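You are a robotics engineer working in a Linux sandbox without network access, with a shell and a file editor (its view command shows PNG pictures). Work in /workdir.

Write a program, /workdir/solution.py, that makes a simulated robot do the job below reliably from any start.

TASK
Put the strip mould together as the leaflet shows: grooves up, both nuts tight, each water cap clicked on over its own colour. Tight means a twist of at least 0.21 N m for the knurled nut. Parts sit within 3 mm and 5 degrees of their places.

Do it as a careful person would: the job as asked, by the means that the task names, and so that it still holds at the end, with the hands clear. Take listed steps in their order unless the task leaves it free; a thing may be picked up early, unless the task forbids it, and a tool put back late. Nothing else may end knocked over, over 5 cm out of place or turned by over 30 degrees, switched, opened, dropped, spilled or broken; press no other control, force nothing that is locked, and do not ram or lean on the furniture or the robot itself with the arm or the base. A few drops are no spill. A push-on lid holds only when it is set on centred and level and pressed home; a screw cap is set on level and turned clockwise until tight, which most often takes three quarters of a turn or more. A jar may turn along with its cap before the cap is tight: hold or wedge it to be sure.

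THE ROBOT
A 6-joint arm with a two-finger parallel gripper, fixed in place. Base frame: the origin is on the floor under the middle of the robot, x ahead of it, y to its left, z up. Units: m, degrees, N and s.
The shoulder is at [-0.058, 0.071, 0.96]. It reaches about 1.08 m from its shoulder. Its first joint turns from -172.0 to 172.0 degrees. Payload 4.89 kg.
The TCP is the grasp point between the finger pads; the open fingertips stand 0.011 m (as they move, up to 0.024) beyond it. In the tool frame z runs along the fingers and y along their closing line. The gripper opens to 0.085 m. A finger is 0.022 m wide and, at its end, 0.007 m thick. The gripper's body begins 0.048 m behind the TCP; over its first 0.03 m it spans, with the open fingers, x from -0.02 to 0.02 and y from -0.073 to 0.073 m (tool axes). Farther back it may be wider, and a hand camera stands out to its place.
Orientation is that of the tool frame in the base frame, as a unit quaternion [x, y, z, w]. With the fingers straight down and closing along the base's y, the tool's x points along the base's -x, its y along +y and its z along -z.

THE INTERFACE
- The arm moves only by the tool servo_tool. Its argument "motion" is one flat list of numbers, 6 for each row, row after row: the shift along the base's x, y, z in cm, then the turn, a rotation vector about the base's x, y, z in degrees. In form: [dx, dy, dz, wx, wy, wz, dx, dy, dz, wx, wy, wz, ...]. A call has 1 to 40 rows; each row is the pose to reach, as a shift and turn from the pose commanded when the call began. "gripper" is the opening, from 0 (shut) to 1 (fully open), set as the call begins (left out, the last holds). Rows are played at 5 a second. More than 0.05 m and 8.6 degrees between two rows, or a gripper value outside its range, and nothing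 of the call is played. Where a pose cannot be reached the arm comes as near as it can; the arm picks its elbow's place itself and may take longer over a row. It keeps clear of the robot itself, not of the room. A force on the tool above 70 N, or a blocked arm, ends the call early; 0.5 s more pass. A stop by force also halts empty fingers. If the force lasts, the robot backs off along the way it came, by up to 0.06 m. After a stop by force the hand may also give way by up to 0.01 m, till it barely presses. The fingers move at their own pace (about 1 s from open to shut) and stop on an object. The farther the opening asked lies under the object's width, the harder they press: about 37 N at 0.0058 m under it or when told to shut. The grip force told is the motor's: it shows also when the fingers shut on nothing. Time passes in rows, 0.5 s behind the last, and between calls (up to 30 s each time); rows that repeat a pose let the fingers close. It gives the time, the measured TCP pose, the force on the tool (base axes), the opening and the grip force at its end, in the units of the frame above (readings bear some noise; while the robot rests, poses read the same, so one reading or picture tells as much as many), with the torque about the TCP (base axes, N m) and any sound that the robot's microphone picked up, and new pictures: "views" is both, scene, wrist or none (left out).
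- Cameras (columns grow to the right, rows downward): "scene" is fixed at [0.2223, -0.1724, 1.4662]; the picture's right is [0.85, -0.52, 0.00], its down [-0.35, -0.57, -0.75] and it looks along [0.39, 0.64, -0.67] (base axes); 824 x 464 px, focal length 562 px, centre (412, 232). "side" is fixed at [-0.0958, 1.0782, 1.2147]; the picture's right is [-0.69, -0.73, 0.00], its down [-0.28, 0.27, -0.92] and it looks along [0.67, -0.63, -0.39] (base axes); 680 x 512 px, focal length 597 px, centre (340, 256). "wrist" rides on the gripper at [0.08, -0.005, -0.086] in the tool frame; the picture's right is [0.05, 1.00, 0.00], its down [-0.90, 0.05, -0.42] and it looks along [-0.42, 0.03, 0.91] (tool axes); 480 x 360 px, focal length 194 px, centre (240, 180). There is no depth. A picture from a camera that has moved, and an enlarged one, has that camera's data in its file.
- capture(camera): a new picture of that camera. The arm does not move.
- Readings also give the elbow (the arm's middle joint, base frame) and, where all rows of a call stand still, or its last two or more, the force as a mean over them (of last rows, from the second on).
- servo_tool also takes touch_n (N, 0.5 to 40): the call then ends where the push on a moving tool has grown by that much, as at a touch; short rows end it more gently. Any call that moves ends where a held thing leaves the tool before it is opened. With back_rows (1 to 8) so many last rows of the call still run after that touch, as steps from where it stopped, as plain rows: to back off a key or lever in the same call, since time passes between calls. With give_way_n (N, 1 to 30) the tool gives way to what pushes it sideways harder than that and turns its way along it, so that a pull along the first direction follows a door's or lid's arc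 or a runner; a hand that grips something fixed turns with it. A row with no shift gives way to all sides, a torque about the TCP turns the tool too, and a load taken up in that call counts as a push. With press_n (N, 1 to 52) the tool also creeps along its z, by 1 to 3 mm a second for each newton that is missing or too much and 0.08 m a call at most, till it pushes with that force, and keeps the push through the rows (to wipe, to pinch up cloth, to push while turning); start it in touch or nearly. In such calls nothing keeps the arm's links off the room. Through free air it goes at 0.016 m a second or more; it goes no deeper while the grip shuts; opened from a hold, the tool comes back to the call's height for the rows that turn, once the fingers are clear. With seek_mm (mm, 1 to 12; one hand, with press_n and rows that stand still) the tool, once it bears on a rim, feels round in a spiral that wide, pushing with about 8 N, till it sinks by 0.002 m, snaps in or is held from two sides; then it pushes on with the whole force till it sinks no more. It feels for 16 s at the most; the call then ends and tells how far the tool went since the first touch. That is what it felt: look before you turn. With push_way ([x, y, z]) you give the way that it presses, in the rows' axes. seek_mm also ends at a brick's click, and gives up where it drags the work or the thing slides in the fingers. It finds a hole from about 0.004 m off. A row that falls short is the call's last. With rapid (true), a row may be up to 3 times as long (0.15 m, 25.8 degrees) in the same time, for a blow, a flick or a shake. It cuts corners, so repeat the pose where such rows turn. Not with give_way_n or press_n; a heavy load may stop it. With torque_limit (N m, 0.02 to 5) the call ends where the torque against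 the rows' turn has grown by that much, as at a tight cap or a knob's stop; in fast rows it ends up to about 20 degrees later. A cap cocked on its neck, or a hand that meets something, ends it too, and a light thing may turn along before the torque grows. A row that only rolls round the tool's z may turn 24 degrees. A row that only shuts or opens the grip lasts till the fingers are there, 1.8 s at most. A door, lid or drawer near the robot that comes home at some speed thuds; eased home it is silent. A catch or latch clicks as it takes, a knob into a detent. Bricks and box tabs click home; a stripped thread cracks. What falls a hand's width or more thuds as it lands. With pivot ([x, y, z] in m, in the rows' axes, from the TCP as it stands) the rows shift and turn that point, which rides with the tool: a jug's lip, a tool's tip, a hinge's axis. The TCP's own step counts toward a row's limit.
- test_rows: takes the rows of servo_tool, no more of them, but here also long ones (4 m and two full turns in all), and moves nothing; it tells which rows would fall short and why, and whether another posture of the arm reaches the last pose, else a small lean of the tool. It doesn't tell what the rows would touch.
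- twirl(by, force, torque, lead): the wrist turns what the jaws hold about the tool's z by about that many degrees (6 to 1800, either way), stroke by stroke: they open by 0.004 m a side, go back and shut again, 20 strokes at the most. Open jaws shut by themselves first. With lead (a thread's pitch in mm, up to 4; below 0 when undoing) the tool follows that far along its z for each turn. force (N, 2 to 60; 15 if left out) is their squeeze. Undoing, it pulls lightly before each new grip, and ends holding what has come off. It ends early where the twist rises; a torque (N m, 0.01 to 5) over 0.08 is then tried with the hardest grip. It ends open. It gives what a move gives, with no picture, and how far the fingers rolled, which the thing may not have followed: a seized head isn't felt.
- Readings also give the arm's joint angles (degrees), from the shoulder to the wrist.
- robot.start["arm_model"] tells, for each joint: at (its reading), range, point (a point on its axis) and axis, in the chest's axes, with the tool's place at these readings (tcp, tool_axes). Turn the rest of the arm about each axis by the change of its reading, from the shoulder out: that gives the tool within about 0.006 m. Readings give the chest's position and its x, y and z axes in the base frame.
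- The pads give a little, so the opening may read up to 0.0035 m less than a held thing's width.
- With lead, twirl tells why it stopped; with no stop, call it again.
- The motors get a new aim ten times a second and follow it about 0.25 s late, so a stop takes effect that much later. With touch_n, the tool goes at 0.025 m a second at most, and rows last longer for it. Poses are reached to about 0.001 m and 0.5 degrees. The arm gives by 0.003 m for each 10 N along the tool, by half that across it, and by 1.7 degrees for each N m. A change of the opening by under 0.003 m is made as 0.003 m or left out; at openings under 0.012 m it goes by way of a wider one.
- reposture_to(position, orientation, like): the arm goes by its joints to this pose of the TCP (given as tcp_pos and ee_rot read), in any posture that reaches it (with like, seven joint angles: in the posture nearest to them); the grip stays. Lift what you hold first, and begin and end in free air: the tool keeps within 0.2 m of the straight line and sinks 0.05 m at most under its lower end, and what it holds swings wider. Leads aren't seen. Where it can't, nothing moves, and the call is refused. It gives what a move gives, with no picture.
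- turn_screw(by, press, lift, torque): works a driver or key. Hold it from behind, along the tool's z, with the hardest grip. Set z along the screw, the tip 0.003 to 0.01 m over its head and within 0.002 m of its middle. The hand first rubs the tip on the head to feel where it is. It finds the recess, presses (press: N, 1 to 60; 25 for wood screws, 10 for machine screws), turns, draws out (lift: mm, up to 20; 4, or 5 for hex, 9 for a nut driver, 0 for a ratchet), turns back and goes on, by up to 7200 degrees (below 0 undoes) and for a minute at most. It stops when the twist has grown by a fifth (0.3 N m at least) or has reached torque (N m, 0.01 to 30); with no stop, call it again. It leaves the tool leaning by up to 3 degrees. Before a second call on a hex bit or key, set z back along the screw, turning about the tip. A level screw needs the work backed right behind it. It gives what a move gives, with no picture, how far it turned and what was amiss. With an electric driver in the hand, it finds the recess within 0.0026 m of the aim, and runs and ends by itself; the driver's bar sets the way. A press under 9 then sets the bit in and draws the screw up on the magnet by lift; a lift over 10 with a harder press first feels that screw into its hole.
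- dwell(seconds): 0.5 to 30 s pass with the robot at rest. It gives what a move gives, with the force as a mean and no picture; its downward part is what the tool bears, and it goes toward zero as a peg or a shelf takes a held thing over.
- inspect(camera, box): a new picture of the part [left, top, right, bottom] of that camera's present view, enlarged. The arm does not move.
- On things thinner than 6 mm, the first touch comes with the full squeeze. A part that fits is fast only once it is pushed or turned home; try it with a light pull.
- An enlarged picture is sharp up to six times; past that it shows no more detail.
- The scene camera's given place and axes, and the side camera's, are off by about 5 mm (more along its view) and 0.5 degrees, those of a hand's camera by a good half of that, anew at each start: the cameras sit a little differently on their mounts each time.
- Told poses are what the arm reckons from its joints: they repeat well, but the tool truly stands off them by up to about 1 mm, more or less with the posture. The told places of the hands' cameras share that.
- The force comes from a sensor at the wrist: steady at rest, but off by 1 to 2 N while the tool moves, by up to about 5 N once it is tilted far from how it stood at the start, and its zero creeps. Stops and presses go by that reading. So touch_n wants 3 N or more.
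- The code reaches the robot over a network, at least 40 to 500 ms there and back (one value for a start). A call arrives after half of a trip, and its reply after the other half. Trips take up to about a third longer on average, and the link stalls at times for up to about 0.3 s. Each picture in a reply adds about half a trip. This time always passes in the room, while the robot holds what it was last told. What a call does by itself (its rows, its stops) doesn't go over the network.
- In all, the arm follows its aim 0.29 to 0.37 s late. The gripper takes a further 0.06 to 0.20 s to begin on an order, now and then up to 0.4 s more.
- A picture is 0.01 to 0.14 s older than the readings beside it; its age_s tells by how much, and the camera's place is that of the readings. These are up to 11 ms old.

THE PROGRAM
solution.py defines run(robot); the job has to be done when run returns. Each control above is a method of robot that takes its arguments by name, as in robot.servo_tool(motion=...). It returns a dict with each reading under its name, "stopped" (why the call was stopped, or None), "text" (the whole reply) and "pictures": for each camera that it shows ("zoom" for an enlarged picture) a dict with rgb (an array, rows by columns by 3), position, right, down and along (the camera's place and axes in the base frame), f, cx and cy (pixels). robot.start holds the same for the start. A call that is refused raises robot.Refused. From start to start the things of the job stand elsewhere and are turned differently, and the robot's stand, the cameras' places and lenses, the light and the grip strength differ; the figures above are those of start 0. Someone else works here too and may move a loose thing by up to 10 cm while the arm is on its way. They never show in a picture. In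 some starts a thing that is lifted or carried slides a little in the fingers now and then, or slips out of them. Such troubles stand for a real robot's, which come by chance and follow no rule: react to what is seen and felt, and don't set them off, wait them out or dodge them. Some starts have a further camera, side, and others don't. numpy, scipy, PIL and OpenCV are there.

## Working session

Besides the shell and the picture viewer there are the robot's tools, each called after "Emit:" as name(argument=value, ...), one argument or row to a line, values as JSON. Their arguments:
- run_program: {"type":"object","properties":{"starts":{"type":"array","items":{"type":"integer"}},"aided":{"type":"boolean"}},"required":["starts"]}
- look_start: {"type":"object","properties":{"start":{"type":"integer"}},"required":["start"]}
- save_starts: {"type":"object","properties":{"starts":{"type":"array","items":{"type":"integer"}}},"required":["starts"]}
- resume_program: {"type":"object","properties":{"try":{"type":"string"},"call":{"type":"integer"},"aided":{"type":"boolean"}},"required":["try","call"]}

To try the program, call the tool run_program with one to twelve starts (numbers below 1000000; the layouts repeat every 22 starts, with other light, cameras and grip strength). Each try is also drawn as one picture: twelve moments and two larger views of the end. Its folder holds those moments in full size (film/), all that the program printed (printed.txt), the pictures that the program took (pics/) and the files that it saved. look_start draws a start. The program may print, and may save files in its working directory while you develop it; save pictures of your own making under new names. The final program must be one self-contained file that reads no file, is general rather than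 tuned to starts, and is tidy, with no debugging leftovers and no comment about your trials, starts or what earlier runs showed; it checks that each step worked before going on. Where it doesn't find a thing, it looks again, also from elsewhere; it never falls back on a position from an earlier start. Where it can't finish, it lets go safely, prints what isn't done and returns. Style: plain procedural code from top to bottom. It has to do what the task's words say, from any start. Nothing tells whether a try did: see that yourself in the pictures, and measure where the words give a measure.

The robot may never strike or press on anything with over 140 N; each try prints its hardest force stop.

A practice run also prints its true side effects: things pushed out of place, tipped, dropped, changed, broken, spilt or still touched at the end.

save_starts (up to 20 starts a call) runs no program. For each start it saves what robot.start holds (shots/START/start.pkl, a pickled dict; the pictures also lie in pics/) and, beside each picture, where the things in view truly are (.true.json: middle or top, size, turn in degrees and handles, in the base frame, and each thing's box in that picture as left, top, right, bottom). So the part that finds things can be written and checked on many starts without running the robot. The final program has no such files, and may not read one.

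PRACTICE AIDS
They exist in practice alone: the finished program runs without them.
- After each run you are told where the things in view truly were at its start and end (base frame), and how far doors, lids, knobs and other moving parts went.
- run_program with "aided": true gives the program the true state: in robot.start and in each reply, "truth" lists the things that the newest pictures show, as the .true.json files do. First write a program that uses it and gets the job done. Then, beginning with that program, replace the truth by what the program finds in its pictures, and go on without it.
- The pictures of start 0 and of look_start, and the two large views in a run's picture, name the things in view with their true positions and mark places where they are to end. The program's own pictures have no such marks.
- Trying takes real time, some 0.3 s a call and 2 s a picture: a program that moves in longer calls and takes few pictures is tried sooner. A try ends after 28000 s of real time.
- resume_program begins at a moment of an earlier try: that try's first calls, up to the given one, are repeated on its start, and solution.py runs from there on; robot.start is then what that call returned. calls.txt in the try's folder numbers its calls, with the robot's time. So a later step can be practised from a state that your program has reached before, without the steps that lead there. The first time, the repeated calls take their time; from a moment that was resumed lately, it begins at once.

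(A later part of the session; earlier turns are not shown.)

```bash
cd /workdir && ls && wc -l src/*.py && cat src/80_strays.py
```

```text
__pycache__
build.sh
cache
dev
final.sh
pics
runs
shots
solution.py
src
src_bak_014b
src_bak_020
src_bak_027
start0
tools
   78 src/10_head.py
  148 src/20_shapes.py
  159 src/30_arm.py
  245 src/40_vision.py
  150 src/50_base.py
  249 src/60_survey.py
   71 src/70_ways.py
  256 src/80_grip.py
  207 src/80_strays.py
  249 src/90_job.py
 1812 total
# ---------------------------------------------------------------- parts that have gone astray

VOXEL = 3.0
EITHER_WAY_UP = ("end stop", "guide pillar", "locating ring", "top plate")


def silhouette(view, kind, T, margin):
    mask = np.zeros(view.rgb.shape[:2], np.uint8)
    outline = cv2.convexHull(project(view, apply(T, edges(kind, 3)[0])).clip(-9999, 9999).astype(np.int32))
    cv2.fillConvexPoly(mask, outline, 1)
    cv2.polylines(mask, [outline], True, 1, 1 + int(2 * margin * pixels_per_mm(view, T[:3, 3])))
    return mask > 0


def differing(these, those):
    """The entries of one scenery that the other does not have."""
    return [(kind, T) for kind, T in these if not any(
        kind == other and abs(apply(T, corners(kind)) - apply(U, corners(kind))).max() < 1.5 for other, U in those)]


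def bare_bench(view):
    return cv2.resize(cv2.medianBlur(view.rgb[::8, ::8].copy(), 35), view.rgb.shape[1::-1])


def tidied(view):
    """The view as it would be with none but the known things on the bench."""
    known = np.any([silhouette(view, kind, T, 3) for kind, T in scenery()], axis=0)
    return SimpleNamespace(**{**vars(view), "rgb": np.where(known[..., None], view.rgb, bare_bench(view))})


def novelty(view, first):
    """For each pixel, how unlike the first look at the bench it is, the known changes aside."""
    now, then = (np.log(cv2.GaussianBlur(v.rgb.astype(np.float32), (0, 0), 1.2) + 20) for v in (view, first))
    marks = apply(pose(*view.hand[:2, 3], S.table + 10), list(product((-80, 80), (-80, 80), (0,))))
    warp = cv2.getPerspectiveTransform(*np.float32([project(first, marks), project(view, marks)]))
    then = cv2.warpPerspective(then, warp, now.shape[1::-1], borderMode=cv2.BORDER_REPLICATE)
    then += np.median((now - then)[::8, ::8], axis=(0, 1))
    near = np.ones((5, 5))
    unlike = norm(now - np.clip(now, cv2.erode(then, near), cv2.dilate(then, near)), axis=2)
    unlike_bench = norm(now - np.log(bare_bench(view) + np.float32(20)), axis=2) - 0.05
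    for gone in differing(S.first_scenery, scenery()):  # its shadow has gone with it
        unlike[silhouette(view, *gone, 0)] = np.inf
        np.minimum(unlike, unlike_bench, out=unlike, where=silhouette(view, *gone, 15))
    for mask in (silhouette(view, kind, T, 1) for kind, T in scenery() if kind != "base"):
        if mask.any():
            unlike[mask] = np.minimum(unlike[mask], norm(now[mask] - np.median(now[mask], axis=0), axis=1))
    return np.clip((unlike - 0.1) / 0.3, 0, 1)


def voxels_of(grid):
    return np.moveaxis(np.indices(grid.shape[:3]), 0, -1)


def occupancy(kind, views, earlier):
    """A grid over the bench: in what share of the views each voxel looks new, and the grid's frame."""
    frame = S.bench @ pose(*cells()[0, 0, :2], -2 * VOXEL) @ np.diag([VOXEL] * 3 + [1])
    shape = (np.r_[2 * cells()[-1, -1, :2], extent(kind).max() + 60] / VOXEL).astype(int)
    sums = np.zeros((*shape, 2), np.float32)
    layer = apply(frame, voxels_of(sums[:, :, :1])[:, :, 0])
    for view, first in zip(views, earlier):
        eye = camera_of(view)[:3, 3]
        sight = rays(view, np.dstack(np.indices(view.rgb.shape[:2])[::-1, 4::8, 4::8]))
        ground = eye + sight * (S.table - eye[2]) / np.minimum(sight[..., 2:], -0.1)
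        seen = ~hidden(view, ground.reshape(-1, 3)).reshape(ground.shape[:2]) / norm(ground - eye, axis=2) ** 2
        seen = cv2.resize(np.pad(seen[1:-1, 1:-1], 1).astype(np.float32) * 1e5, view.rgb.shape[1::-1])
        coloured = colour_masks(cv2.GaussianBlur(view.rgb, (0, 0), 0.8), tint(view)).get(COLOUR[kind], 1)
        image = np.dstack([seen * novelty(view, first) * (0.5 + 0.5 * coloured), seen]).astype(np.float32)
        for k in range(shape[2]):
            sums[:, :, k] += sample(image, project(view, layer + [0, 0, k * VOXEL]))
    return sums[..., 0] / np.maximum(sums[..., 1], 1), frame


def taken_up(shape, frame, placed, margin):
    """Which voxels lie within that margin of the placed things."""
    taken = np.zeros(shape, np.float32)
    for kind, T in placed:
        box = apply(inv(frame) @ T, corners(kind))
        low, high = np.clip([box.min(0) - 5, box.max(0) + 6], 0, shape).astype(int)
        for k in range(low[2], high[2]):
            part = taken[low[0]:high[0], low[1]:high[1], k:k + 1]
            part[outside(kind, apply(inv(T) @ frame, voxels_of(part) + [*low[:2], k])) < margin] = 1
    return taken


def lumps(kind, views, earlier):
    """The places where something new has the part's bulk: for each a mark and the poses that fill it best."""
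    filled, frame = occupancy(kind, views, earlier)
    taken, size, dice = taken_up(filled.shape, frame, scenery(), -0.5), extent(kind), np.random.default_rng(0)
    taken[:, :, 1] = 1
    taken = np.maximum.accumulate(taken[:, :, ::-1], axis=2)[:, :, ::-1]  # and all that lies under it
    filled = filled ** 2 * (1 - taken)
    probes = dice.uniform(-1, 1, (4000, 3)) * (size / 2 + 7)
    gap = outside(kind, probes + middle(kind))
    inner, outer = probes[gap < -1][:100], probes[(gap > 3) & (gap < 7)][:100]

    def mean_of(grid, points, places, turns):
        voxels = apply(inv(frame), places[:, None] + points @ turns.inv().as_matrix())
        return ndimage.map_coordinates(grid, voxels.T, order=1, mode="nearest").mean(0)

    def marks_of(*poses):
        return mean_of(filled, inner, *poses) - 0.5 * mean_of(filled, outer, *poses) - 2 * mean_of(taken, inner, *poses)

    low = filled[:, :, :int(80 / VOXEL)]
    density = ndimage.uniform_filter(low, 3) - 0.7 * ndimage.uniform_filter(low, 25)
    density *= is_on_bench(apply(frame, voxels_of(low[:, :, :1])), 120)
    found = []
    for _ in range(8):
        seed = apply(frame, np.unravel_index(density.argmax(), density.shape))
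        places, turns = np.tile(seed, (300, 1)), Rotation.from_quat(dice.normal(size=(300, 4)))
        marks = marks_of(places, turns)
        for stride in np.geomspace(0.3, 0.02, 40 + int(size.max() / 2)):  # every pose climbs by itself
            shifts, spins = dice.normal(0, stride, (2, 300, 3)) * (dice.random((2, 300, 3)) < 0.5)
            tried = places + turns.apply(shifts * size), turns * Rotation.from_rotvec(spins * size.max() / 200)
            new = marks_of(*tried) - (abs(tried[1].inv().apply(seed - tried[0])) > size / 2 + 6).any(1)
            better = np.flatnonzero(new - marks >= min(0, (new - marks).max()))
            places[better], turns[better], marks[better] = tried[0][better], tried[1][better], new[better]
        poses = [twist(np.r_[places[i], turns[i].as_rotvec(degrees=True)]) @ pose(*-middle(kind))
                 for i in np.argsort(-marks)[:40 if is_long(kind) else 200]]
        if all(norm(places[marks.argmax()] - apply(others[0], middle(kind))) > 15 for _, others in found):
            found.append((marks.max(), poses))
        density *= 1 - taken_up(low.shape, frame, [(kind, poses[0]), (kind, pose(*seed - middle(kind)))], 12)
    return sorted(found, key=lambda lump: -lump[0])


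def flips(kind, T):
    """The poses in which the part has much the same outline as in T, as far as they are to be told apart."""
    rolls = range(0, 360, 90 if kind == "cavity insert" else 180)
    poses = [T @ pose(*middle(kind), roll=roll) @ pose(*-middle(kind)) for roll in rolls]
    return [max(poses, key=lambda U: U[2, 2])] if kind in EITHER_WAY_UP else poses


def best_fit(kind, guesses, views):
    """Of the guesses, fitted freely or flat on the bench, the pose that the most edges bear out, and its score."""
    def rated(T, score):  # a part neither floats, nor sinks into anything, nor is all but hidden
        skin = apply(T, surface(kind))
        gap = min([skin[:, 2].min() - S.table] + [outside(other, apply(inv(U), skin)).min() for other, U in others])
        count, most = (sum(len(visible_edges(kind, T, view, cover)[0]) for view in views) for cover in (others, ()))
        score = score * min(1, 2 * count / (most + 1)) - np.clip(abs(gap) - 1.5, 0, 5) * 0.04
        return (score - 0.2 + 0.04 * is_flat(kind, T)) * count, T, score

    def fits(guess):
        T, score = fit(kind, guess, views, [3, 3, 3, 10, 10, 0 if is_round(kind) else 10], others, 2, guess[:3, :3])
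        yield rated(T, score)
        flat = pose(*apply(T, middle(kind))[:2], S.table) @ resting(kind, settled(kind, T))
        if abs(flat[2, 3] - T[2, 3]) < 8:
            yield rated(*fit(kind, flat, views, [3, 3, 0, 0, 0, 0 if is_round(kind, flat) else 10], others, 2))

    def best_of(poses):
        return max((entry for T in poses for entry in fits(T)), key=lambda entry: entry[0])[1:]

    centre = apply(guesses[0], middle(kind))
    others = [(other, U) for other, U in scenery()
              if outside(other, apply(inv(U), centre)) < 40 + extent(kind).max() / 2]
    rough = sorted(matches(kind, guesses, views, 6, 1.5, others, np.eye(3)), key=lambda match: -match[1])
    return best_of(flips(kind, best_of(T for T, _ in rough[:12])[0]))


def close_ups(thing):
    """Pictures of a thing from three sides."""
    centre, tree, places, views = apply(thing.pose, middle(thing.kind)), obstacles(), [], []
    for yaw, (back, height) in product(range(0, 360, 15), ((30, 100), (0, 130), (80, 130), (80, 200))):
        H = within_reach(hand_down(apply(pose(*centre, yaw), [-back, 0, height]), yaw))
        view = SimpleNamespace(**{**vars(S.lens), "told": H @ S.mount, "hand": H, "width": 85})
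        if nearest_views([view], centre, 1) and room_for(H, 85, tree) > 20:
            places.append(H)
    for roll in (-105, 0, 105) if places else ():
        H = min(places, key=lambda H: abs(roll_of(H) - roll) + norm(H[:3, 3] - centre) / 3)
        S.failed.append(H)  # until it has worked
        travel(H, 85)
        S.failed.pop()
        views.append(picture_of(thing.kind, thing.pose, 8))
    return views


def is_another(kind, T, score, earlier):
    """Whether the match at T is a known part, or a look-alike that has been there all along."""
    def is_among(placed):
        return any(kind == other and norm(apply(U, middle(kind)) - centre) < 6 for other, U in placed)

    centre = apply(T, middle(kind))
    before = fit(kind, T, nearest_views(earlier, centre, 4), [1, 1, 0, 0, 0, 0], S.first_scenery, 1)[1]
    return is_among(scenery()) or before > 0.85 * score and not is_among(S.first_scenery)


def find_stray(kind, views, earlier, least):
    """Find a part, however it lies, where the earlier views show none; least is the rating that it needs."""
    places = lumps(kind, views, earlier)[:4]
    if S.handled and S.handled.kind == kind and not S.handled.fitted:
        places.append((0.2, [S.handled.pose]))
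    rated = []
    for mark, guesses in places:
        near = nearest_views(views, apply(guesses[0], middle(kind)), 4)
        if len(near) >= 2:
            T, score = best_fit(kind, guesses, near)
            dev('lump', kind, mark, score, apply(inv(S.base) @ T, middle(kind)).round(1), T[2, :3].round(2), is_another(kind, T, score, earlier))  #dev
            if score + mark > least - 0.1 and not is_another(kind, T, score, earlier):
                rated.append((score + mark, mark, [T] + guesses, near))
    for _, mark, guesses, near in sorted(rated, key=lambda entry: -entry[0])[:2]:
        pictures = close_ups(add_thing(kind, guesses[0]))
        S.things.pop()
        T, score = best_fit(kind, guesses, pictures + near[:2])
        dev('STRAY', kind, mark, score, apply(inv(S.base) @ T, middle(kind)).round(1), T[2, :3].round(2), is_flat(kind, T))  #dev
        if score > max(0.18, least - mark):
            add_thing(kind, T).astray = True
            return
```

```bash
cd /workdir && cat src/80_grip.py
```

```text
# ---------------------------------------------------------------- gripping

# Height of the fingertips over a part's foot when it is held for putting in.
GRIP_HEIGHT = {"runner block": 13.5, "cavity insert": 15, "end stop": 13.5, "guide pillar": 35,
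               "top plate": 1.5, "guide bush": 12.5, "sprue bush": 12.5, "locating ring": 1.5,
               "knurled nut": 4, "red cap": 4, "blue cap": 4}


def grips(kind, T, lean=0.0, height=None, shift=0.0):
    """Hand poses, each with the width it shuts on, that take the thing lying level at T."""
    centre, skin = apply(T, middle(kind)), apply(T, edges(kind, 2)[0])
    height = GRIP_HEIGHT[kind] * S.scale if height is None else height
    height += T[2, 3] - resting(kind, T)[2, 3] + 11 * abs(np.sin(np.radians(lean)))
    level_axis = T[:3, 0 if abs(T[2, 2]) > 0.99 or not is_round(kind) and abs(T[2, 0]) < 0.9 else 2]
    found = []
    for yaw in heading(level_axis) + np.arange(0, 360, 15 if is_round(kind, T) else 90):
        H = hand_down(apply(pose(*centre[:2], height, yaw), [shift, 0, 0]), yaw, lean)
        width = np.ptp(skin @ H[:3, 1])
        if width < 70:
            found.append((H @ pose(z=-tip_length(width)), width))
    return found


def bite(kind, grip, width):
    """How far the pads reach over the thing when it sits so in the hand."""
    pad = np.array(list(product(range(-11, 12), [width / 2 - 0.15], tip_length(width) - np.arange(30))))
    touched = pad[outside(kind, apply(inv(grip), pad)) < 0]
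    return norm(np.ptp(touched, axis=0)) if len(touched) else 0.0


def room_for(H, width, tree):
    """How freely the hand, so far open, comes to H and leaves it; below zero if it cannot."""
    way = [H, H @ pose(z=-15), H @ pose(z=-50), raised(H, 20), raised(H, 42)]
    if any(slack(T) < 1 for T in way) or any(norm(change(H, failed)) < 5 for failed in S.failed):
        return -100.0
    return clearance(way + [raised(H, 90)], width, tree)


def ease(H, width, tree):
    """A mark for a hand pose: room counts most, then an unwound wrist."""
    room = room_for(H, width, tree)
    return min(room, 8) - abs(roll_of(H)) / 100 if room > 0.5 else -np.inf


def picture_of(kind, T, margin):
    box = corners(kind)
    return look(apply(T, box + np.sign(box - middle(kind)) * margin), 4 if is_long(kind) else 1)


def is_there(thing, reach):
    """Look at a thing where it is thought to be; if it is there, take over its exact pose."""
    kind, T, others = thing.kind, thing.pose, scenery(thing)
    views = [picture_of(kind, T, reach)]
    T = search(kind, turned(kind, T, reach / 2, 7), views, reach, 0.75, others)[0]
    T, score = fit(kind, T, views, [3, 3, 0, 0, 0, 0 if is_round(kind, T) else 5], others, 1)
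    dev('there', kind, score, change(inv(S.base) @ thing.pose, inv(S.base) @ T).round(2))  #dev
    if score > 0.31:
        thing.pose = T
    return score > 0.31


def sight_load():
    """See how the part sits in the fingers."""
    kind, axes, others = S.held.kind, S.hand[:3, :3], scenery(S.held)
    T, long = S.hand @ S.grip, is_long(kind)
    views = [picture_of(kind, T, 5)]
    kept, kept_score = fit(kind, T, views, [0.5, 0.5, 0.02, 0.5 * long, 0.05, long], others, 0.5, axes)
    pads = S.hand @ pose(z=tip_length(S.width) - 5)
    guesses = [pads @ pose(pitch=tilt) @ inv(pads) @ T for tilt in np.linspace(-1, 1, 13) * (9 if long else 24)]
    T = search(kind, guesses, views, 9, 0.75, others, axes.T[[0, 2]])[0]
    T, score = fit(kind, T, views, [2, 1, 3, long, 4, long], others, 1, axes)
    dev('load', kind, kept_score, change(S.grip, inv(S.hand) @ kept).round(2), score, change(S.grip, inv(S.hand) @ T).round(2))  #dev
    if max(score, kept_score) < 0.28:
        raise Trouble(f"the {kind} is not seen in the fingers")
    S.grip = inv(S.hand) @ (T if score > kept_score + (0.05 if long else 0.12) else kept)


def opening(kind, grip, width):
    """How far the fingers open to pass down either side of the thing."""
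    skin = apply(grip, surface(kind))
    between = (abs(skin[:, 0]) < 14) & (skin[:, 2] < tip_length(width) + 3)
    return max(width + 10, 2 * abs(skin[between, 1]).max(initial=0) + 6)


def underside(H, width):
    """The height of the hand's lowest point."""
    balls = hand_balls(width)
    return (apply(H, balls[:, :3])[:, 2] - balls[:, 3]).min()


def pick(thing, H, width, askew=None):
    """Take the thing with the hand at H; set askew from there, the fingers turn it as they shut."""
    kind, wanted = thing.kind, inv(H) @ thing.pose
    offset = np.eye(4) if askew is None else askew
    S.failed.append(H @ offset)  # until it has worked
    travel(H @ offset @ pose(z=-50), opening(kind, inv(offset) @ wanted, width))
    S.handled = thing
    if not is_there(thing, 2 if thing.astray else 8) and not thing.astray:  # a stray has had a closer look
        raise Trouble(f"the {kind} is not where it was")
    H = thing.pose @ inv(wanted) @ offset
    if not slide(H, step=5, touch_n=6):
        raise Trouble("the fingers met something")
    play([H], width=0)
    if not -4 < S.width - width < (2.5 if askew is None else 8):
        let_go(12)
        raise Trouble(f"the fingers did not shut on the {kind}")
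    grip = inv(S.hand @ inv(offset)) @ thing.pose
    grip[1, 3] -= apply(grip, middle(kind))[1]
    thing.pose = S.hand @ grip
    if askew is None and is_there(thing, 2):
        grip = inv(S.hand) @ thing.pose
    if not is_long(kind):  # the pads square it up
        grip[:3, :3] = wanted[:3, :3]
    S.held, S.grip, S.taken = thing, grip, (S.hand @ grip, grip)
    dev('grip', S.width - width, change(wanted, S.grip).round(2))  #dev
    if not slide(raised(S.aim, 18 if kind == "guide pillar" else 8), step=4):
        raise Trouble(f"the {kind} did not come along")


def let_go(by=8):
    play([S.aim], width=S.width + by)
    if S.held:
        S.held.pose = S.hand @ S.grip
    S.held = None


def back_off(by=45):
    slide(within_reach(S.aim @ pose(z=-by), 0), step=12, rest=1)


def free_spot(thing, rest, grip, width):
    """The nearest pose on the bench where the held thing can be left, and gripped again with ease."""
    kind, tree = thing.kind, obstacles(thing)
    card = cKDTree(apply(things("leaflet")[0].pose, surface("leaflet"))[:, :2])
    spots = apply(raised(S.bench, -7), cells()[::8, ::8].reshape(-1, 3))
    spots = spots[is_on_bench(spots, 1) & (tree.query(spots + [0, 0, 7])[0] > 32) & (card.query(spots[:, :2])[0] > 80)]
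    skin = edges(kind, 6)[0]
    for spot in sorted(spots, key=lambda spot: norm(spot - thing.pose[:3, 3])):
        if slack(tool_pose(spot + [0, 0, 100], np.array([0, 0, -1]), 0)) < 12:
            continue
        rated = []
        for yaw in range(0, 360, 20):
            T = pose(*spot, yaw) @ rest
            points = apply(T, skin)
            if (tree.query(points)[0].min() > 10 and is_on_bench((points + spot) / 2, 1).all()
                    and room_for(T @ inv(grip), width + 10, tree) > 5):
                rated.append((abs(roll_of(T @ inv(grip)) - roll_of(thing.pose @ inv(grip))), T))
        for _, T in sorted(rated, key=lambda entry: entry[0]):
            if any((room_for(H, w + 12, tree) > 6 for H, w in grips(kind, T)) if T[2, 2] > 0.99
                   else regrips(kind, T, tree, 3)):
                return T


def set_down(T):
    """Stand the held part at T."""
    thing = S.held
    travel(raised(T, 27) @ inv(S.grip))
    if extent(thing.kind).max() > 50:
        sight_load()
        slide(raised(T, 24) @ inv(S.grip))
    slide(raised(T, -1.5) @ inv(S.grip), step=3, touch_n=5)
    if (S.hand @ S.grip)[2, 3] > T[2, 3] + 9:
        raise Trouble(f"the {thing.kind} met something")
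    let_go(10)
    thing.pose, thing.astray = T, False
    back_off()


def awkward_grips(kind, T):
    """Leaning, shifted and askew grips on the thing lying at T, the plainest first."""
    long, upright = is_long(kind), T[2, 2] > 0.99
    shifts = (0, -15, -30) if long else (0, 4, 8, -4, -8)
    skews = (0, 8, -8, 16, -16, 24, -24) if long else range(-45, 46, 15)
    if is_round(kind) or not upright:
        skews = (0,)
    halfway = apply(resting(kind, T), middle(kind))[2]
    heights = (1.5, max(3, 2 * halfway - 9), -4.5) if upright or halfway < 15 else (halfway - 13, halfway + 1)
    for lean, skew, shift, height in sorted(product(range(-48, 49, 8), skews, shifts, heights), key=lambda way:
                                            (way[0] / 30) ** 2 + abs(way[1]) / 8 + abs(way[2]) / 20):
        for H, width in grips(kind, T, lean, height + 0.3 * abs(skew) * long, shift * np.sign(lean or 1)):
            if long:
                about = pose(z=apply(inv(H) @ T, middle(kind))[2], pitch=90)
            else:
                about = inv(H) @ pose(*apply(T, middle(kind)))
            if skew == 0:
                yield H, width, None
            elif width < 20:
                yield H, width, about @ pose(yaw=skew) @ inv(about)


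def canted_grips(kind, T):
    """Grips on the very edge of a narrow, upright part, the hand canted sideways to pass an obstacle."""
    length, width, _ = extent(kind)
    if T[2, 2] < 0.99 or width > 35:
        return
    skews, yaws = ((0,), range(0, 360, 5)) if is_round(kind) else ((0, 8, -8, 16, -16), (0, 180))
    ways = product(skews, (-32, -28, -24, -16, -8, 8, 16, 24, 28, 32), range(0, 49, 8), (7, 2), yaws)
    for skew, cant, lean, inward, yaw in sorted(ways, key=lambda way: norm(way[:2])):
        edge = T @ pose(yaw=yaw) @ pose(inward - length / 2, 0, 10)
        hand = hand_down([0, 0, 0], 0, lean) @ pose(z=-tip_length(width))
        start = edge @ pose(yaw=skew, roll=cant) @ hand
        if slack(start) < 0:
            continue
        lift = T[2, 3] + 2 - underside(start, opening(kind, inv(start) @ T, width))
        if min(bite(kind, pose(yaw=side) @ inv(raised(start, lift)) @ T, width) for side in (0, 180)) > 6:
            H = edge @ pose(roll=0.4 * cant) @ hand  # the part tilts only some of the way with the pads
            yield raised(H, lift), width, inv(H) @ start


def righted(kind, T, H):
    """The part, held at H, tipped with the hand toward upright; None if this grip gains nothing.

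    A long part on its side has to go by way of its end.
    """
    def uprightness(U):
        return U[2, 2] - 0.6 * abs(U[2, 1]) * is_long(kind)

    tilt = angle_between(T[:3, 2], [0, 0, 1])
    for turn in (tilt, -tilt, 90, -90):
        tipped = H @ pose(pitch=turn)
        U = tipped @ inv(H) @ T
        rests = abs(U[2, :3]).max() > 0.999 or is_round(kind) and abs(U[2, 2]) < 0.03
        if tipped[2, 2] < -0.6 and rests and (U[2, 2] > 0.99 or uprightness(U) > uprightness(T) + 0.5):
            return resting(kind, U)


def regrips(kind, T, tree, room, source=awkward_grips, as_it_lies=False):
    """The grips with so much room by which the part at T can be set down anew, and how it rests then."""
    level = settled(kind, T)
    for H, width, askew in source(kind, level):
        grip = inv(H) @ level
        start = T @ inv(grip) @ (np.eye(4) if askew is None else askew)
        if start[2, 2] > -0.5 or slack(start) < 0 or abs(roll_of(start)) > 165 or bite(kind, grip, width) < 4 + room:
            continue
        rest = resting(kind, level) if as_it_lies else righted(kind, level, H)
        if (rest is not None and underside(rest @ inv(grip), width) > 1
                and room_for(start, opening(kind, inv(start) @ T, width), tree) > room):
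            yield T @ inv(grip), width, askew, rest


def bring_round(loose):
    """Set one of the parts, which lie too far out, hemmed in or on the wrong face, down anew."""
    means = (awkward_grips, False), (canted_grips, False), (awkward_grips, True)
    loose = sorted(loose, key=lambda thing: norm(thing.pose[:3, 3] - S.shoulder))
    for (source, as_it_lies), room, thing in product(means, (4, 2, 0.5), loose):
        kind, T = thing.kind, thing.pose
        for H, width, askew, rest in islice(regrips(kind, T, obstacles(thing), room, source, as_it_lies), 3):
            spot = free_spot(thing, rest, inv(H) @ T, width)
            if spot is not None:
                dev('bring', kind, source.__name__, as_it_lies, angle_between(H[:3, 2], [0, 0, -1]), None if askew is None else change(np.eye(4), askew).round(), room, roll_of(H), (inv(S.base) @ T)[:2, 3].round(), (inv(S.base) @ spot)[:2, 3].round(), T[2, :3].round(1), spot[2, :3].round(1))  #dev
                pick(thing, H, width, askew)
                return set_down(spot)
    S.failed = []
    raise Trouble(f"the {loose[0].kind} cannot be gripped")
```

```bash
cd /workdir && cat src/10_head.py src/20_shapes.py src/30_arm.py
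```

```text
"""Put the strip mould together.

Lengths are in mm, angles in degrees, forces in N. A pose is a 4 x 4 matrix in the
robot's base frame. Things are located by fitting their edges to the wrist camera's
pictures; every part is looked at before it is gripped, in the hand, and once it is in.
"""
from itertools import combinations, islice, permutations, product
from types import SimpleNamespace

import cv2
import numpy as np
from numpy.linalg import inv, norm
from scipy import ndimage
from scipy.optimize import least_squares
from scipy.spatial import Delaunay, cKDTree
from scipy.spatial.transform import Rotation

S = SimpleNamespace()  # what is known of the robot and the bench


class Trouble(Exception):
    """A step did not work out."""


# ---------------------------------------------------------------- poses

def pose(x=0.0, y=0.0, z=0.0, yaw=0.0, pitch=0.0, roll=0.0):
    T = np.eye(4)
    T[:3, :3] = Rotation.from_euler("ZYX", [yaw, pitch, roll], degrees=True).as_matrix()
    T[:3, 3] = x, y, z
    return T


def twist(v):
    """The pose for a shift and a rotation vector."""
    T = np.eye(4)
    T[:3, :3] = Rotation.from_rotvec(v[3:6], degrees=True).as_matrix()
    T[:3, 3] = v[:3]
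    return T


def change(A, B):
    """Shift and rotation vector, in the outer frame's axes, that lead from pose A to B."""
    turn = Rotation.from_matrix(B[:3, :3] @ A[:3, :3].T).as_rotvec(degrees=True)
    return np.r_[B[:3, 3] - A[:3, 3], turn]


def changed(A, v):
    T = twist(v)
    T[:3, :3] = T[:3, :3] @ A[:3, :3]
    T[:3, 3] += A[:3, 3]
    return T


def raised(T, dz):
    return pose(z=dz) @ T


def apply(T, points):
    return np.asarray(points, float) @ T[:3, :3].T + T[:3, 3]


def unit(v):
    return v / (norm(v, axis=-1, keepdims=True) + 1e-12)


def heading(v):
    return np.degrees(np.arctan2(v[1], v[0]))


def angle_between(a, b):
    return np.degrees(np.arccos(np.clip(unit(np.array(a, float)) @ unit(np.array(b, float)), -1, 1)))


def wrapped(angle):
    return (angle + 180) % 360 - 180


# ---------------------------------------------------------------- the kit
# A shape is a list of stacks. A stack's levels are (z, radius) or (z, half x, half y).
# The sizes are nominal; the kit's scale is measured at the start.

def solid(*levels, at=(0, 0)):
    return np.array(at, float), np.array(levels, float), True


def hollow(*levels, at=(0, 0)):
    return np.array(at, float), np.array(levels, float), False


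NIPPLES = [(x, -55.9) for x in (-110, -55, 55, 110)]
SHAPES = {
    "base": [solid((0, 152, 55), (8, 152, 55), at=(0, -15)),
             solid((8, 146, 36), (19, 146, 36)),
             hollow((8, 19.35, 7.4), (19, 19.35, 7.4))]
    + [hollow((8, 97.35, 8.4), (19, 97.35, 8.4), at=(0, y)) for y in (-19, 19)]
    + [hollow((8, 7.35, 22.4), (19, 7.35, 22.4), at=(x, 0)) for x in (-109, 109)]
    + [hollow((8, 6.3), (19, 6.3), at=(x, 0)) for x in (-130, 130)]
    + [solid((20, 3.7), (56, 3.8), (57, 3), at=(x, 0)) for x in (-62, 62)]
    + [solid((8, 9.4), (18, 9.4), (18, 4.4), (27.6, 4.4), (30, 3), at=at) for at in NIPPLES],
    "runner block": [solid((0.7, 18, 7), (21.4, 18, 7), (22, 17.4, 6.4)), hollow((20, 2, 7), (22, 2, 7))],
    "cavity insert": [solid((0.5, 97, 8), (21.6, 97, 8), (22, 96.6, 7.6)),
                      hollow((19.6, 92.5, 3.7), (22, 92.5, 3.7))],
    "end stop": [solid((0, 21, 6), (1, 22, 7), (21, 22, 7), (22, 21, 6))],
    "guide pillar": [solid((0, 4.8), (1.4, 6), (55.6, 6), (57, 4.8))],
    "top plate": [solid((0.7, 146, 28), (11.2, 146, 28), (12, 145.2, 27.2))]
    + [hollow((0.7, r), (11.3, r), (12, r + 0.7), at=(x, 0))
       for x, r in ((-130, 9.45), (-62, 4.6), (0, 6.35), (62, 4.6), (130, 9.45))],
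    "guide bush": [solid((0.8, 8.9), (11, 8.9), (11, 12), (19.6, 12)),
                   hollow((0.8, 6.3), (19.6, 6.3))],
    "sprue bush": [solid((1, 6), (11, 6), (11, 11), (20.3, 11), (22, 9.5)),
                   hollow((17.8, 1.5), (22, 4.2))],
    "locating ring": [solid((0, 20), (8.4, 20)), hollow((0, 11.35), (8.4, 11.35))],
    "knurled nut": [solid((0, 9), (5, 9), (5, 14.7), (14.5, 14.7)),
                    hollow((0, 4.35), (14.5, 4.35))],
    "red cap": [solid((0, 8), (16.5, 8), (18, 6.5)), hollow((0, 4.8), (13, 4.8))],
    "rack": [solid((0, 65, 24), (18, 65, 24))]
    + [hollow((4, 7), (18, 7), at=(x, 0)) for x in (-45, 0, 45)],
}
SHAPES["blue cap"] = SHAPES["red cap"]


def outside(kind, points):
    """Roughly how far points (in the thing's frame) lie outside it; below zero inside."""
    points = points / S.scale
    gap = np.full(points.shape[:-1], np.inf)
    for at, levels, is_solid in SHAPES[kind]:
        x, y, z = points[..., 0] - at[0], points[..., 1] - at[1], points[..., 2]
        half = [np.interp(z, levels[:, 0], size) for size in levels.T[1:]]
        if len(half) == 1:
            d = np.hypot(x, y) - half[0]
        else:
            d = np.maximum(abs(x) - half[0], abs(y) - half[1])
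        d = np.maximum(d, np.maximum(levels[0, 0] - z, z - levels[-1, 0]))
        gap = np.minimum(gap, d) if is_solid else np.maximum(gap, -d)
    return gap * S.scale


def edges(kind, step, eye=None):
    """Points and directions along a thing's edges, and along its outline seen from eye."""
    def count(length):  # the short edges of a long thing are sampled more densely
        return int(max(length, np.sqrt(length * SHAPES[kind][0][1][0, 1] * 1.5)) / step)

    points, ways = [], []
    for at, levels, is_solid in SHAPES[kind]:
        lines, tall = [], np.flatnonzero(np.diff(levels[:, 0]) > 3)
        if levels.shape[1] == 2:
            for z, r in levels:
                a = np.linspace(0, 2 * np.pi, max(6, count(2 * np.pi * r)), endpoint=False)
                points.append(np.c_[at[0] + r * np.cos(a), at[1] + r * np.sin(a), 0 * a + z])
                ways.append(np.c_[-np.sin(a), np.cos(a), 0 * a])
            if is_solid and eye is not None:
                z, r = levels.T
                to_eye = eye[:2] / S.scale - at
                spread = np.arccos(np.minimum(1, r / (norm(to_eye) + 1e-9)))
                for a in np.radians(heading(to_eye)) + np.array([spread, -spread]):
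                    q = np.c_[at[0] + r * np.cos(a), at[1] + r * np.sin(a), z]
                    lines += [(q[i], q[i + 1]) for i in tall]
        else:
            q = np.array([[[at[0] + i * a, at[1] + j * b, z]
                           for i, j in ((1, 1), (-1, 1), (-1, -1), (1, -1))] for z, a, b in levels])
            lines += [(ring[k], ring[k - 1]) for ring in q for k in range(4)]
            lines += [(q[i, k], q[i + 1, k]) for i in tall for k in range(4)]
        for a, b in lines:
            n = count(norm(b - a))
            points.append(a + (b - a) * ((np.arange(n) + 0.5) / max(n, 1))[:, None])
            ways.append(np.tile(unit(b - a), (n, 1)))
    return np.vstack(points) * S.scale, np.vstack(ways)


def corners(kind):
    """The corners of the box round a thing, in its own frame."""
    points = edges(kind, 2)[0]
    return np.array(list(product(*zip(points.min(0), points.max(0)))))


def middle(kind):
    return corners(kind).mean(0)


def extent(kind):
    return np.ptp(corners(kind), axis=0)


def is_long(kind):
    return extent(kind).max() > 100


def is_round(kind, T=np.eye(4)):
    """Whether the thing, lying so, looks the same from all sides."""
    return SHAPES[kind][0][1].shape[1] == 2 and abs(T[2, 2]) > 0.99


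def resting(kind, T):
    """The thing turned as in T, standing on the plane z = 0 with its middle over the origin."""
    turn = pose(*-T[:3, 3]) @ T
    foot = 0 if T[2, 2] > 0.99 else apply(turn, edges(kind, 2)[0])[:, 2].min()
    return pose(*-apply(turn, middle(kind))[:2], -foot) @ turn


def settled(kind, T):
    """The thing at T, tipped about its middle by the least turn that lays it level."""
    up = T[2, :3]
    level = [unit(up * keep) for keep in ([(1, 1, 0), (0, 0, 1)] if is_round(kind) else np.eye(3))]
    turn = Rotation.align_vectors([up], [max(level, key=lambda way: way @ up)])[0]
    return T @ twist(np.r_[middle(kind), turn.as_rotvec(degrees=True)]) @ pose(*-middle(kind))


def is_flat(kind, T):
    """Whether the thing lies level on the bench itself."""
    return np.allclose(T[2], raised(resting(kind, settled(kind, T)), S.table)[2], atol=0.01)


def scenery(without=None):
    return [(thing.kind, thing.pose) for thing in S.things if thing is not without]


def add_thing(kind, T):
    S.things.append(SimpleNamespace(kind=kind, pose=T, fitted=kind == "base", astray=False))
    return S.things[-1]


def things(kind):
    return [thing for thing in S.things if thing.kind == kind]


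# ---------------------------------------------------------------- the arm

def read_arm(start):
    """Link lengths of the arm, from its model."""
    model = start["arm_model"]
    point = (np.array(model["point"]) + start["chest position"]) * 1000
    axis = np.array(model["axis"])
    tcp = (np.array(model["tcp"]) + start["chest position"]) * 1000
    S.shoulder = np.r_[point[0, :2], point[1, 2]]
    S.upper_arm = norm(np.cross(point[3] - point[1], axis[1]))
    S.forearm = norm(np.cross(point[4] - point[3], axis[1]))
    S.wrist_side = (point[5] - point[0]) @ axis[1]
    S.wrist_ahead = abs((point[6] - point[5]) @ axis[5])
    S.tool_length = abs((tcp - point[5]) @ axis[6])


def wrist(position, way):
    """For a tool at position pointing along way: the wrist's centre, its side and forward axes."""
    centre = position - S.tool_length * way
    out = (centre - S.shoulder)[:2]
    turn = np.arctan2(out[1], out[0]) - np.arcsin(min(1, S.wrist_side / norm(out)))
    side = np.array([-np.sin(turn), np.cos(turn), 0])
    return centre, side, unit(np.cross(way, side))


def roll_of(T):
    """The last joint's angle; zero with the camera on the robot's side."""
    ahead = wrist(T[:3, 3], T[:3, 2])[2]
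    return np.degrees(np.arctan2(ahead @ T[:3, 1], -ahead @ T[:3, 0]))


def tool_pose(position, way, roll):
    T = np.eye(4)
    back = -wrist(position, way)[2]
    T[:3] = np.c_[back, np.cross(way, back), way, position]
    return T @ pose(yaw=roll)


def hand_down(position, yaw, lean=0.0):
    """Fingers down, the camera behind them as seen along yaw, the tips leaning ahead."""
    return pose(*position, yaw=yaw, pitch=180 - lean)


def forearm_end(T):
    centre, side, ahead = wrist(T[:3, 3], T[:3, 2])
    return centre - S.wrist_ahead * ahead - S.wrist_side * side


def slack(T):
    """How much of the arm's length is to spare at this pose; below zero it is out of reach."""
    if abs(roll_of(T)) > 172:
        return -100.0
    span = norm(forearm_end(T) - S.shoulder)
    return min(S.upper_arm + S.forearm - 3 - span, span - 170)


def tip_length(width):
    """How far the fingertips stand beyond the TCP; the fingers swing on 57.5 mm links."""
    return np.sqrt(57.5 ** 2 - (width / 2 - 5.5) ** 2) - 33.3


def hand_balls(width):
    """The gripper and its camera as balls (x, y, z, radius) in the tool frame."""
    y, tip = width / 2, tip_length(width)
    finger = [(x, y + 3.7, tip - back, 3.7)
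              for x in (-7.6, -2.5, 2.5, 7.6) for back in np.linspace(3.7, 36, 8)]
    finger += [(x, y + 7, tip - back, 6) for x in (-3, 3) for back in (24, 33)]
    finger += [(x, side, z, 11) for x in (-8, 8) for side, z in (
        (y + 12, tip - 48), (y + 21, tip - 55), (y / 2 + 38, tip - 72), (y / 4 + 46, -70),
        (y / 4 + 46, -88), (y / 2 + 12, -48), (y / 4 + 14, -64), (34, -88))]
    finger = np.array(finger)
    body = [(x, y, -60, 12) for x in (-8, 8) for y in (-12, 0, 12)]
    body += [(0, 0, -98, 38), (0, 0, -135, 42), (0, 0, -170, 42), (0, 0, -205, 42),
             (-42, 0, -118, 27), (*apply(S.mount, [0, 0, -17]), 25), (52, 0, -120, 14)]
    return np.vstack([finger, finger * [1, -1, 1, 1], body])


def robot_balls(T, width):
    """The hand, wrist and forearm as balls in the base frame."""
    hand = hand_balls(width)
    centre, side, ahead = wrist(T[:3, 3], T[:3, 2])
    end = forearm_end(T)
    span = min(norm(end - S.shoulder), S.upper_arm + S.forearm)
    along = (span ** 2 + S.upper_arm ** 2 - S.forearm ** 2) / (2 * span)
    out = unit(end - S.shoulder)
    elbow = (S.shoulder + along * out
             + np.sqrt(max(0, S.upper_arm ** 2 - along ** 2)) * np.cross(out, side))
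    chain = [centre, centre - (S.wrist_ahead + 15) * ahead, end - 20 * side, elbow]
    links = np.vstack([np.linspace(a, b, 6) for a, b in zip(chain, chain[1:])])
    return np.vstack([np.c_[apply(T, hand[:, :3]), hand[:, 3]],
                      np.c_[links, np.full(len(links), 46)]])


def note(reply):
    """Take over the readings of a reply."""
    S.reply = reply
    S.hand = pose(*np.array(reply["tcp_pos"]) * 1000)
    S.hand[:3, :3] = Rotation.from_quat(reply["ee_rot"]).as_matrix()
    S.width = reply["width"] * 1000
    S.force = np.array(reply.get("mean force", reply["wrist_force"]))
    S.clicked |= any(row.startswith("heard") and ("snap" in row or "click" in row)
                     for row in reply["text"].splitlines())


def play(poses, width=None, **options):
    """Move through the poses, one a row. True if the arm got through them all.

    Rows count from the commanded pose, which the robot does not tell; S.aim keeps track of it.
    """
    if width is not None:
        options["gripper"] = float(np.clip(width / 85, 0, 1))
    for first in range(0, len(poses), 40):
        batch = poses[first:first + 40]
        rows = np.array([change(S.aim, T) for T in batch])
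        note(S.robot.servo_tool(motion=(rows / [10, 10, 10, 1, 1, 1]).ravel().tolist(), **options))
        dev_move(batch, options)  #dev
        if "on the row's line" in S.reply["text"] and "touch_n" in options:
            way = rows[-1, :3]
            S.aim = changed(S.aim, rows[-1] * (change(S.aim, S.hand)[:3] @ way) / (way @ way + 1e-9))
            return False
        if S.reply["stopped"] or "out of reach" in S.reply["text"]:
            S.aim, S.steady = S.hand.copy(), 0
            if S.held and "left the tool" in S.reply["text"]:
                raise Trouble(f"the {S.held.kind} has slipped out of the fingers")
            return False
        S.aim = batch[-1].copy()
        if norm(S.force) < 8 and "touch_n" not in options:
            off = change(S.aim, S.hand)
            S.steady = 1 if norm(off[:3]) > 3 or norm(off[3:]) > 2 else min(S.steady + 1, 20)
            S.aim = changed(S.aim, off / S.steady)
    return True


def line(A, B, step):
    """Poses from A to B in rows of at most step."""
    v = change(A, B)
    n = int(max(1, np.ceil(norm(v[:3]) / step), np.ceil(norm(v[3:]) / 7)))
    return [changed(A, v * (i + 1) / n) for i in range(n)]


def slide(goal, step=25, rest=0, **options):
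    """Go straight to goal and stay for so many rows."""
    return play(line(S.aim, goal, step) + [goal] * rest, **options)


def swing(A, B):
    """Rows from A to B that keep the last joint within its range."""
    rolls = roll_of(A), roll_of(B)
    n = max(1, int(norm(change(A, B)[:3]) / 40))
    while True:
        poses = [tool_pose((1 - t) * A[:3, 3] + t * B[:3, 3], unit((1 - t) * A[:3, 2] + t * B[:3, 2]),
                           (1 - t) * rolls[0] + t * rolls[1]) for t in np.arange(1, n + 1) / n]
        steps = np.array([change(a, b) for a, b in zip([A] + poses, poses)])
        excess = max(norm(steps[:, :3], axis=1).max() / 40, norm(steps[:, 3:], axis=1).max() / 8)
        if excess <= 1:
            return poses
        n = int(n * excess) + 1
```

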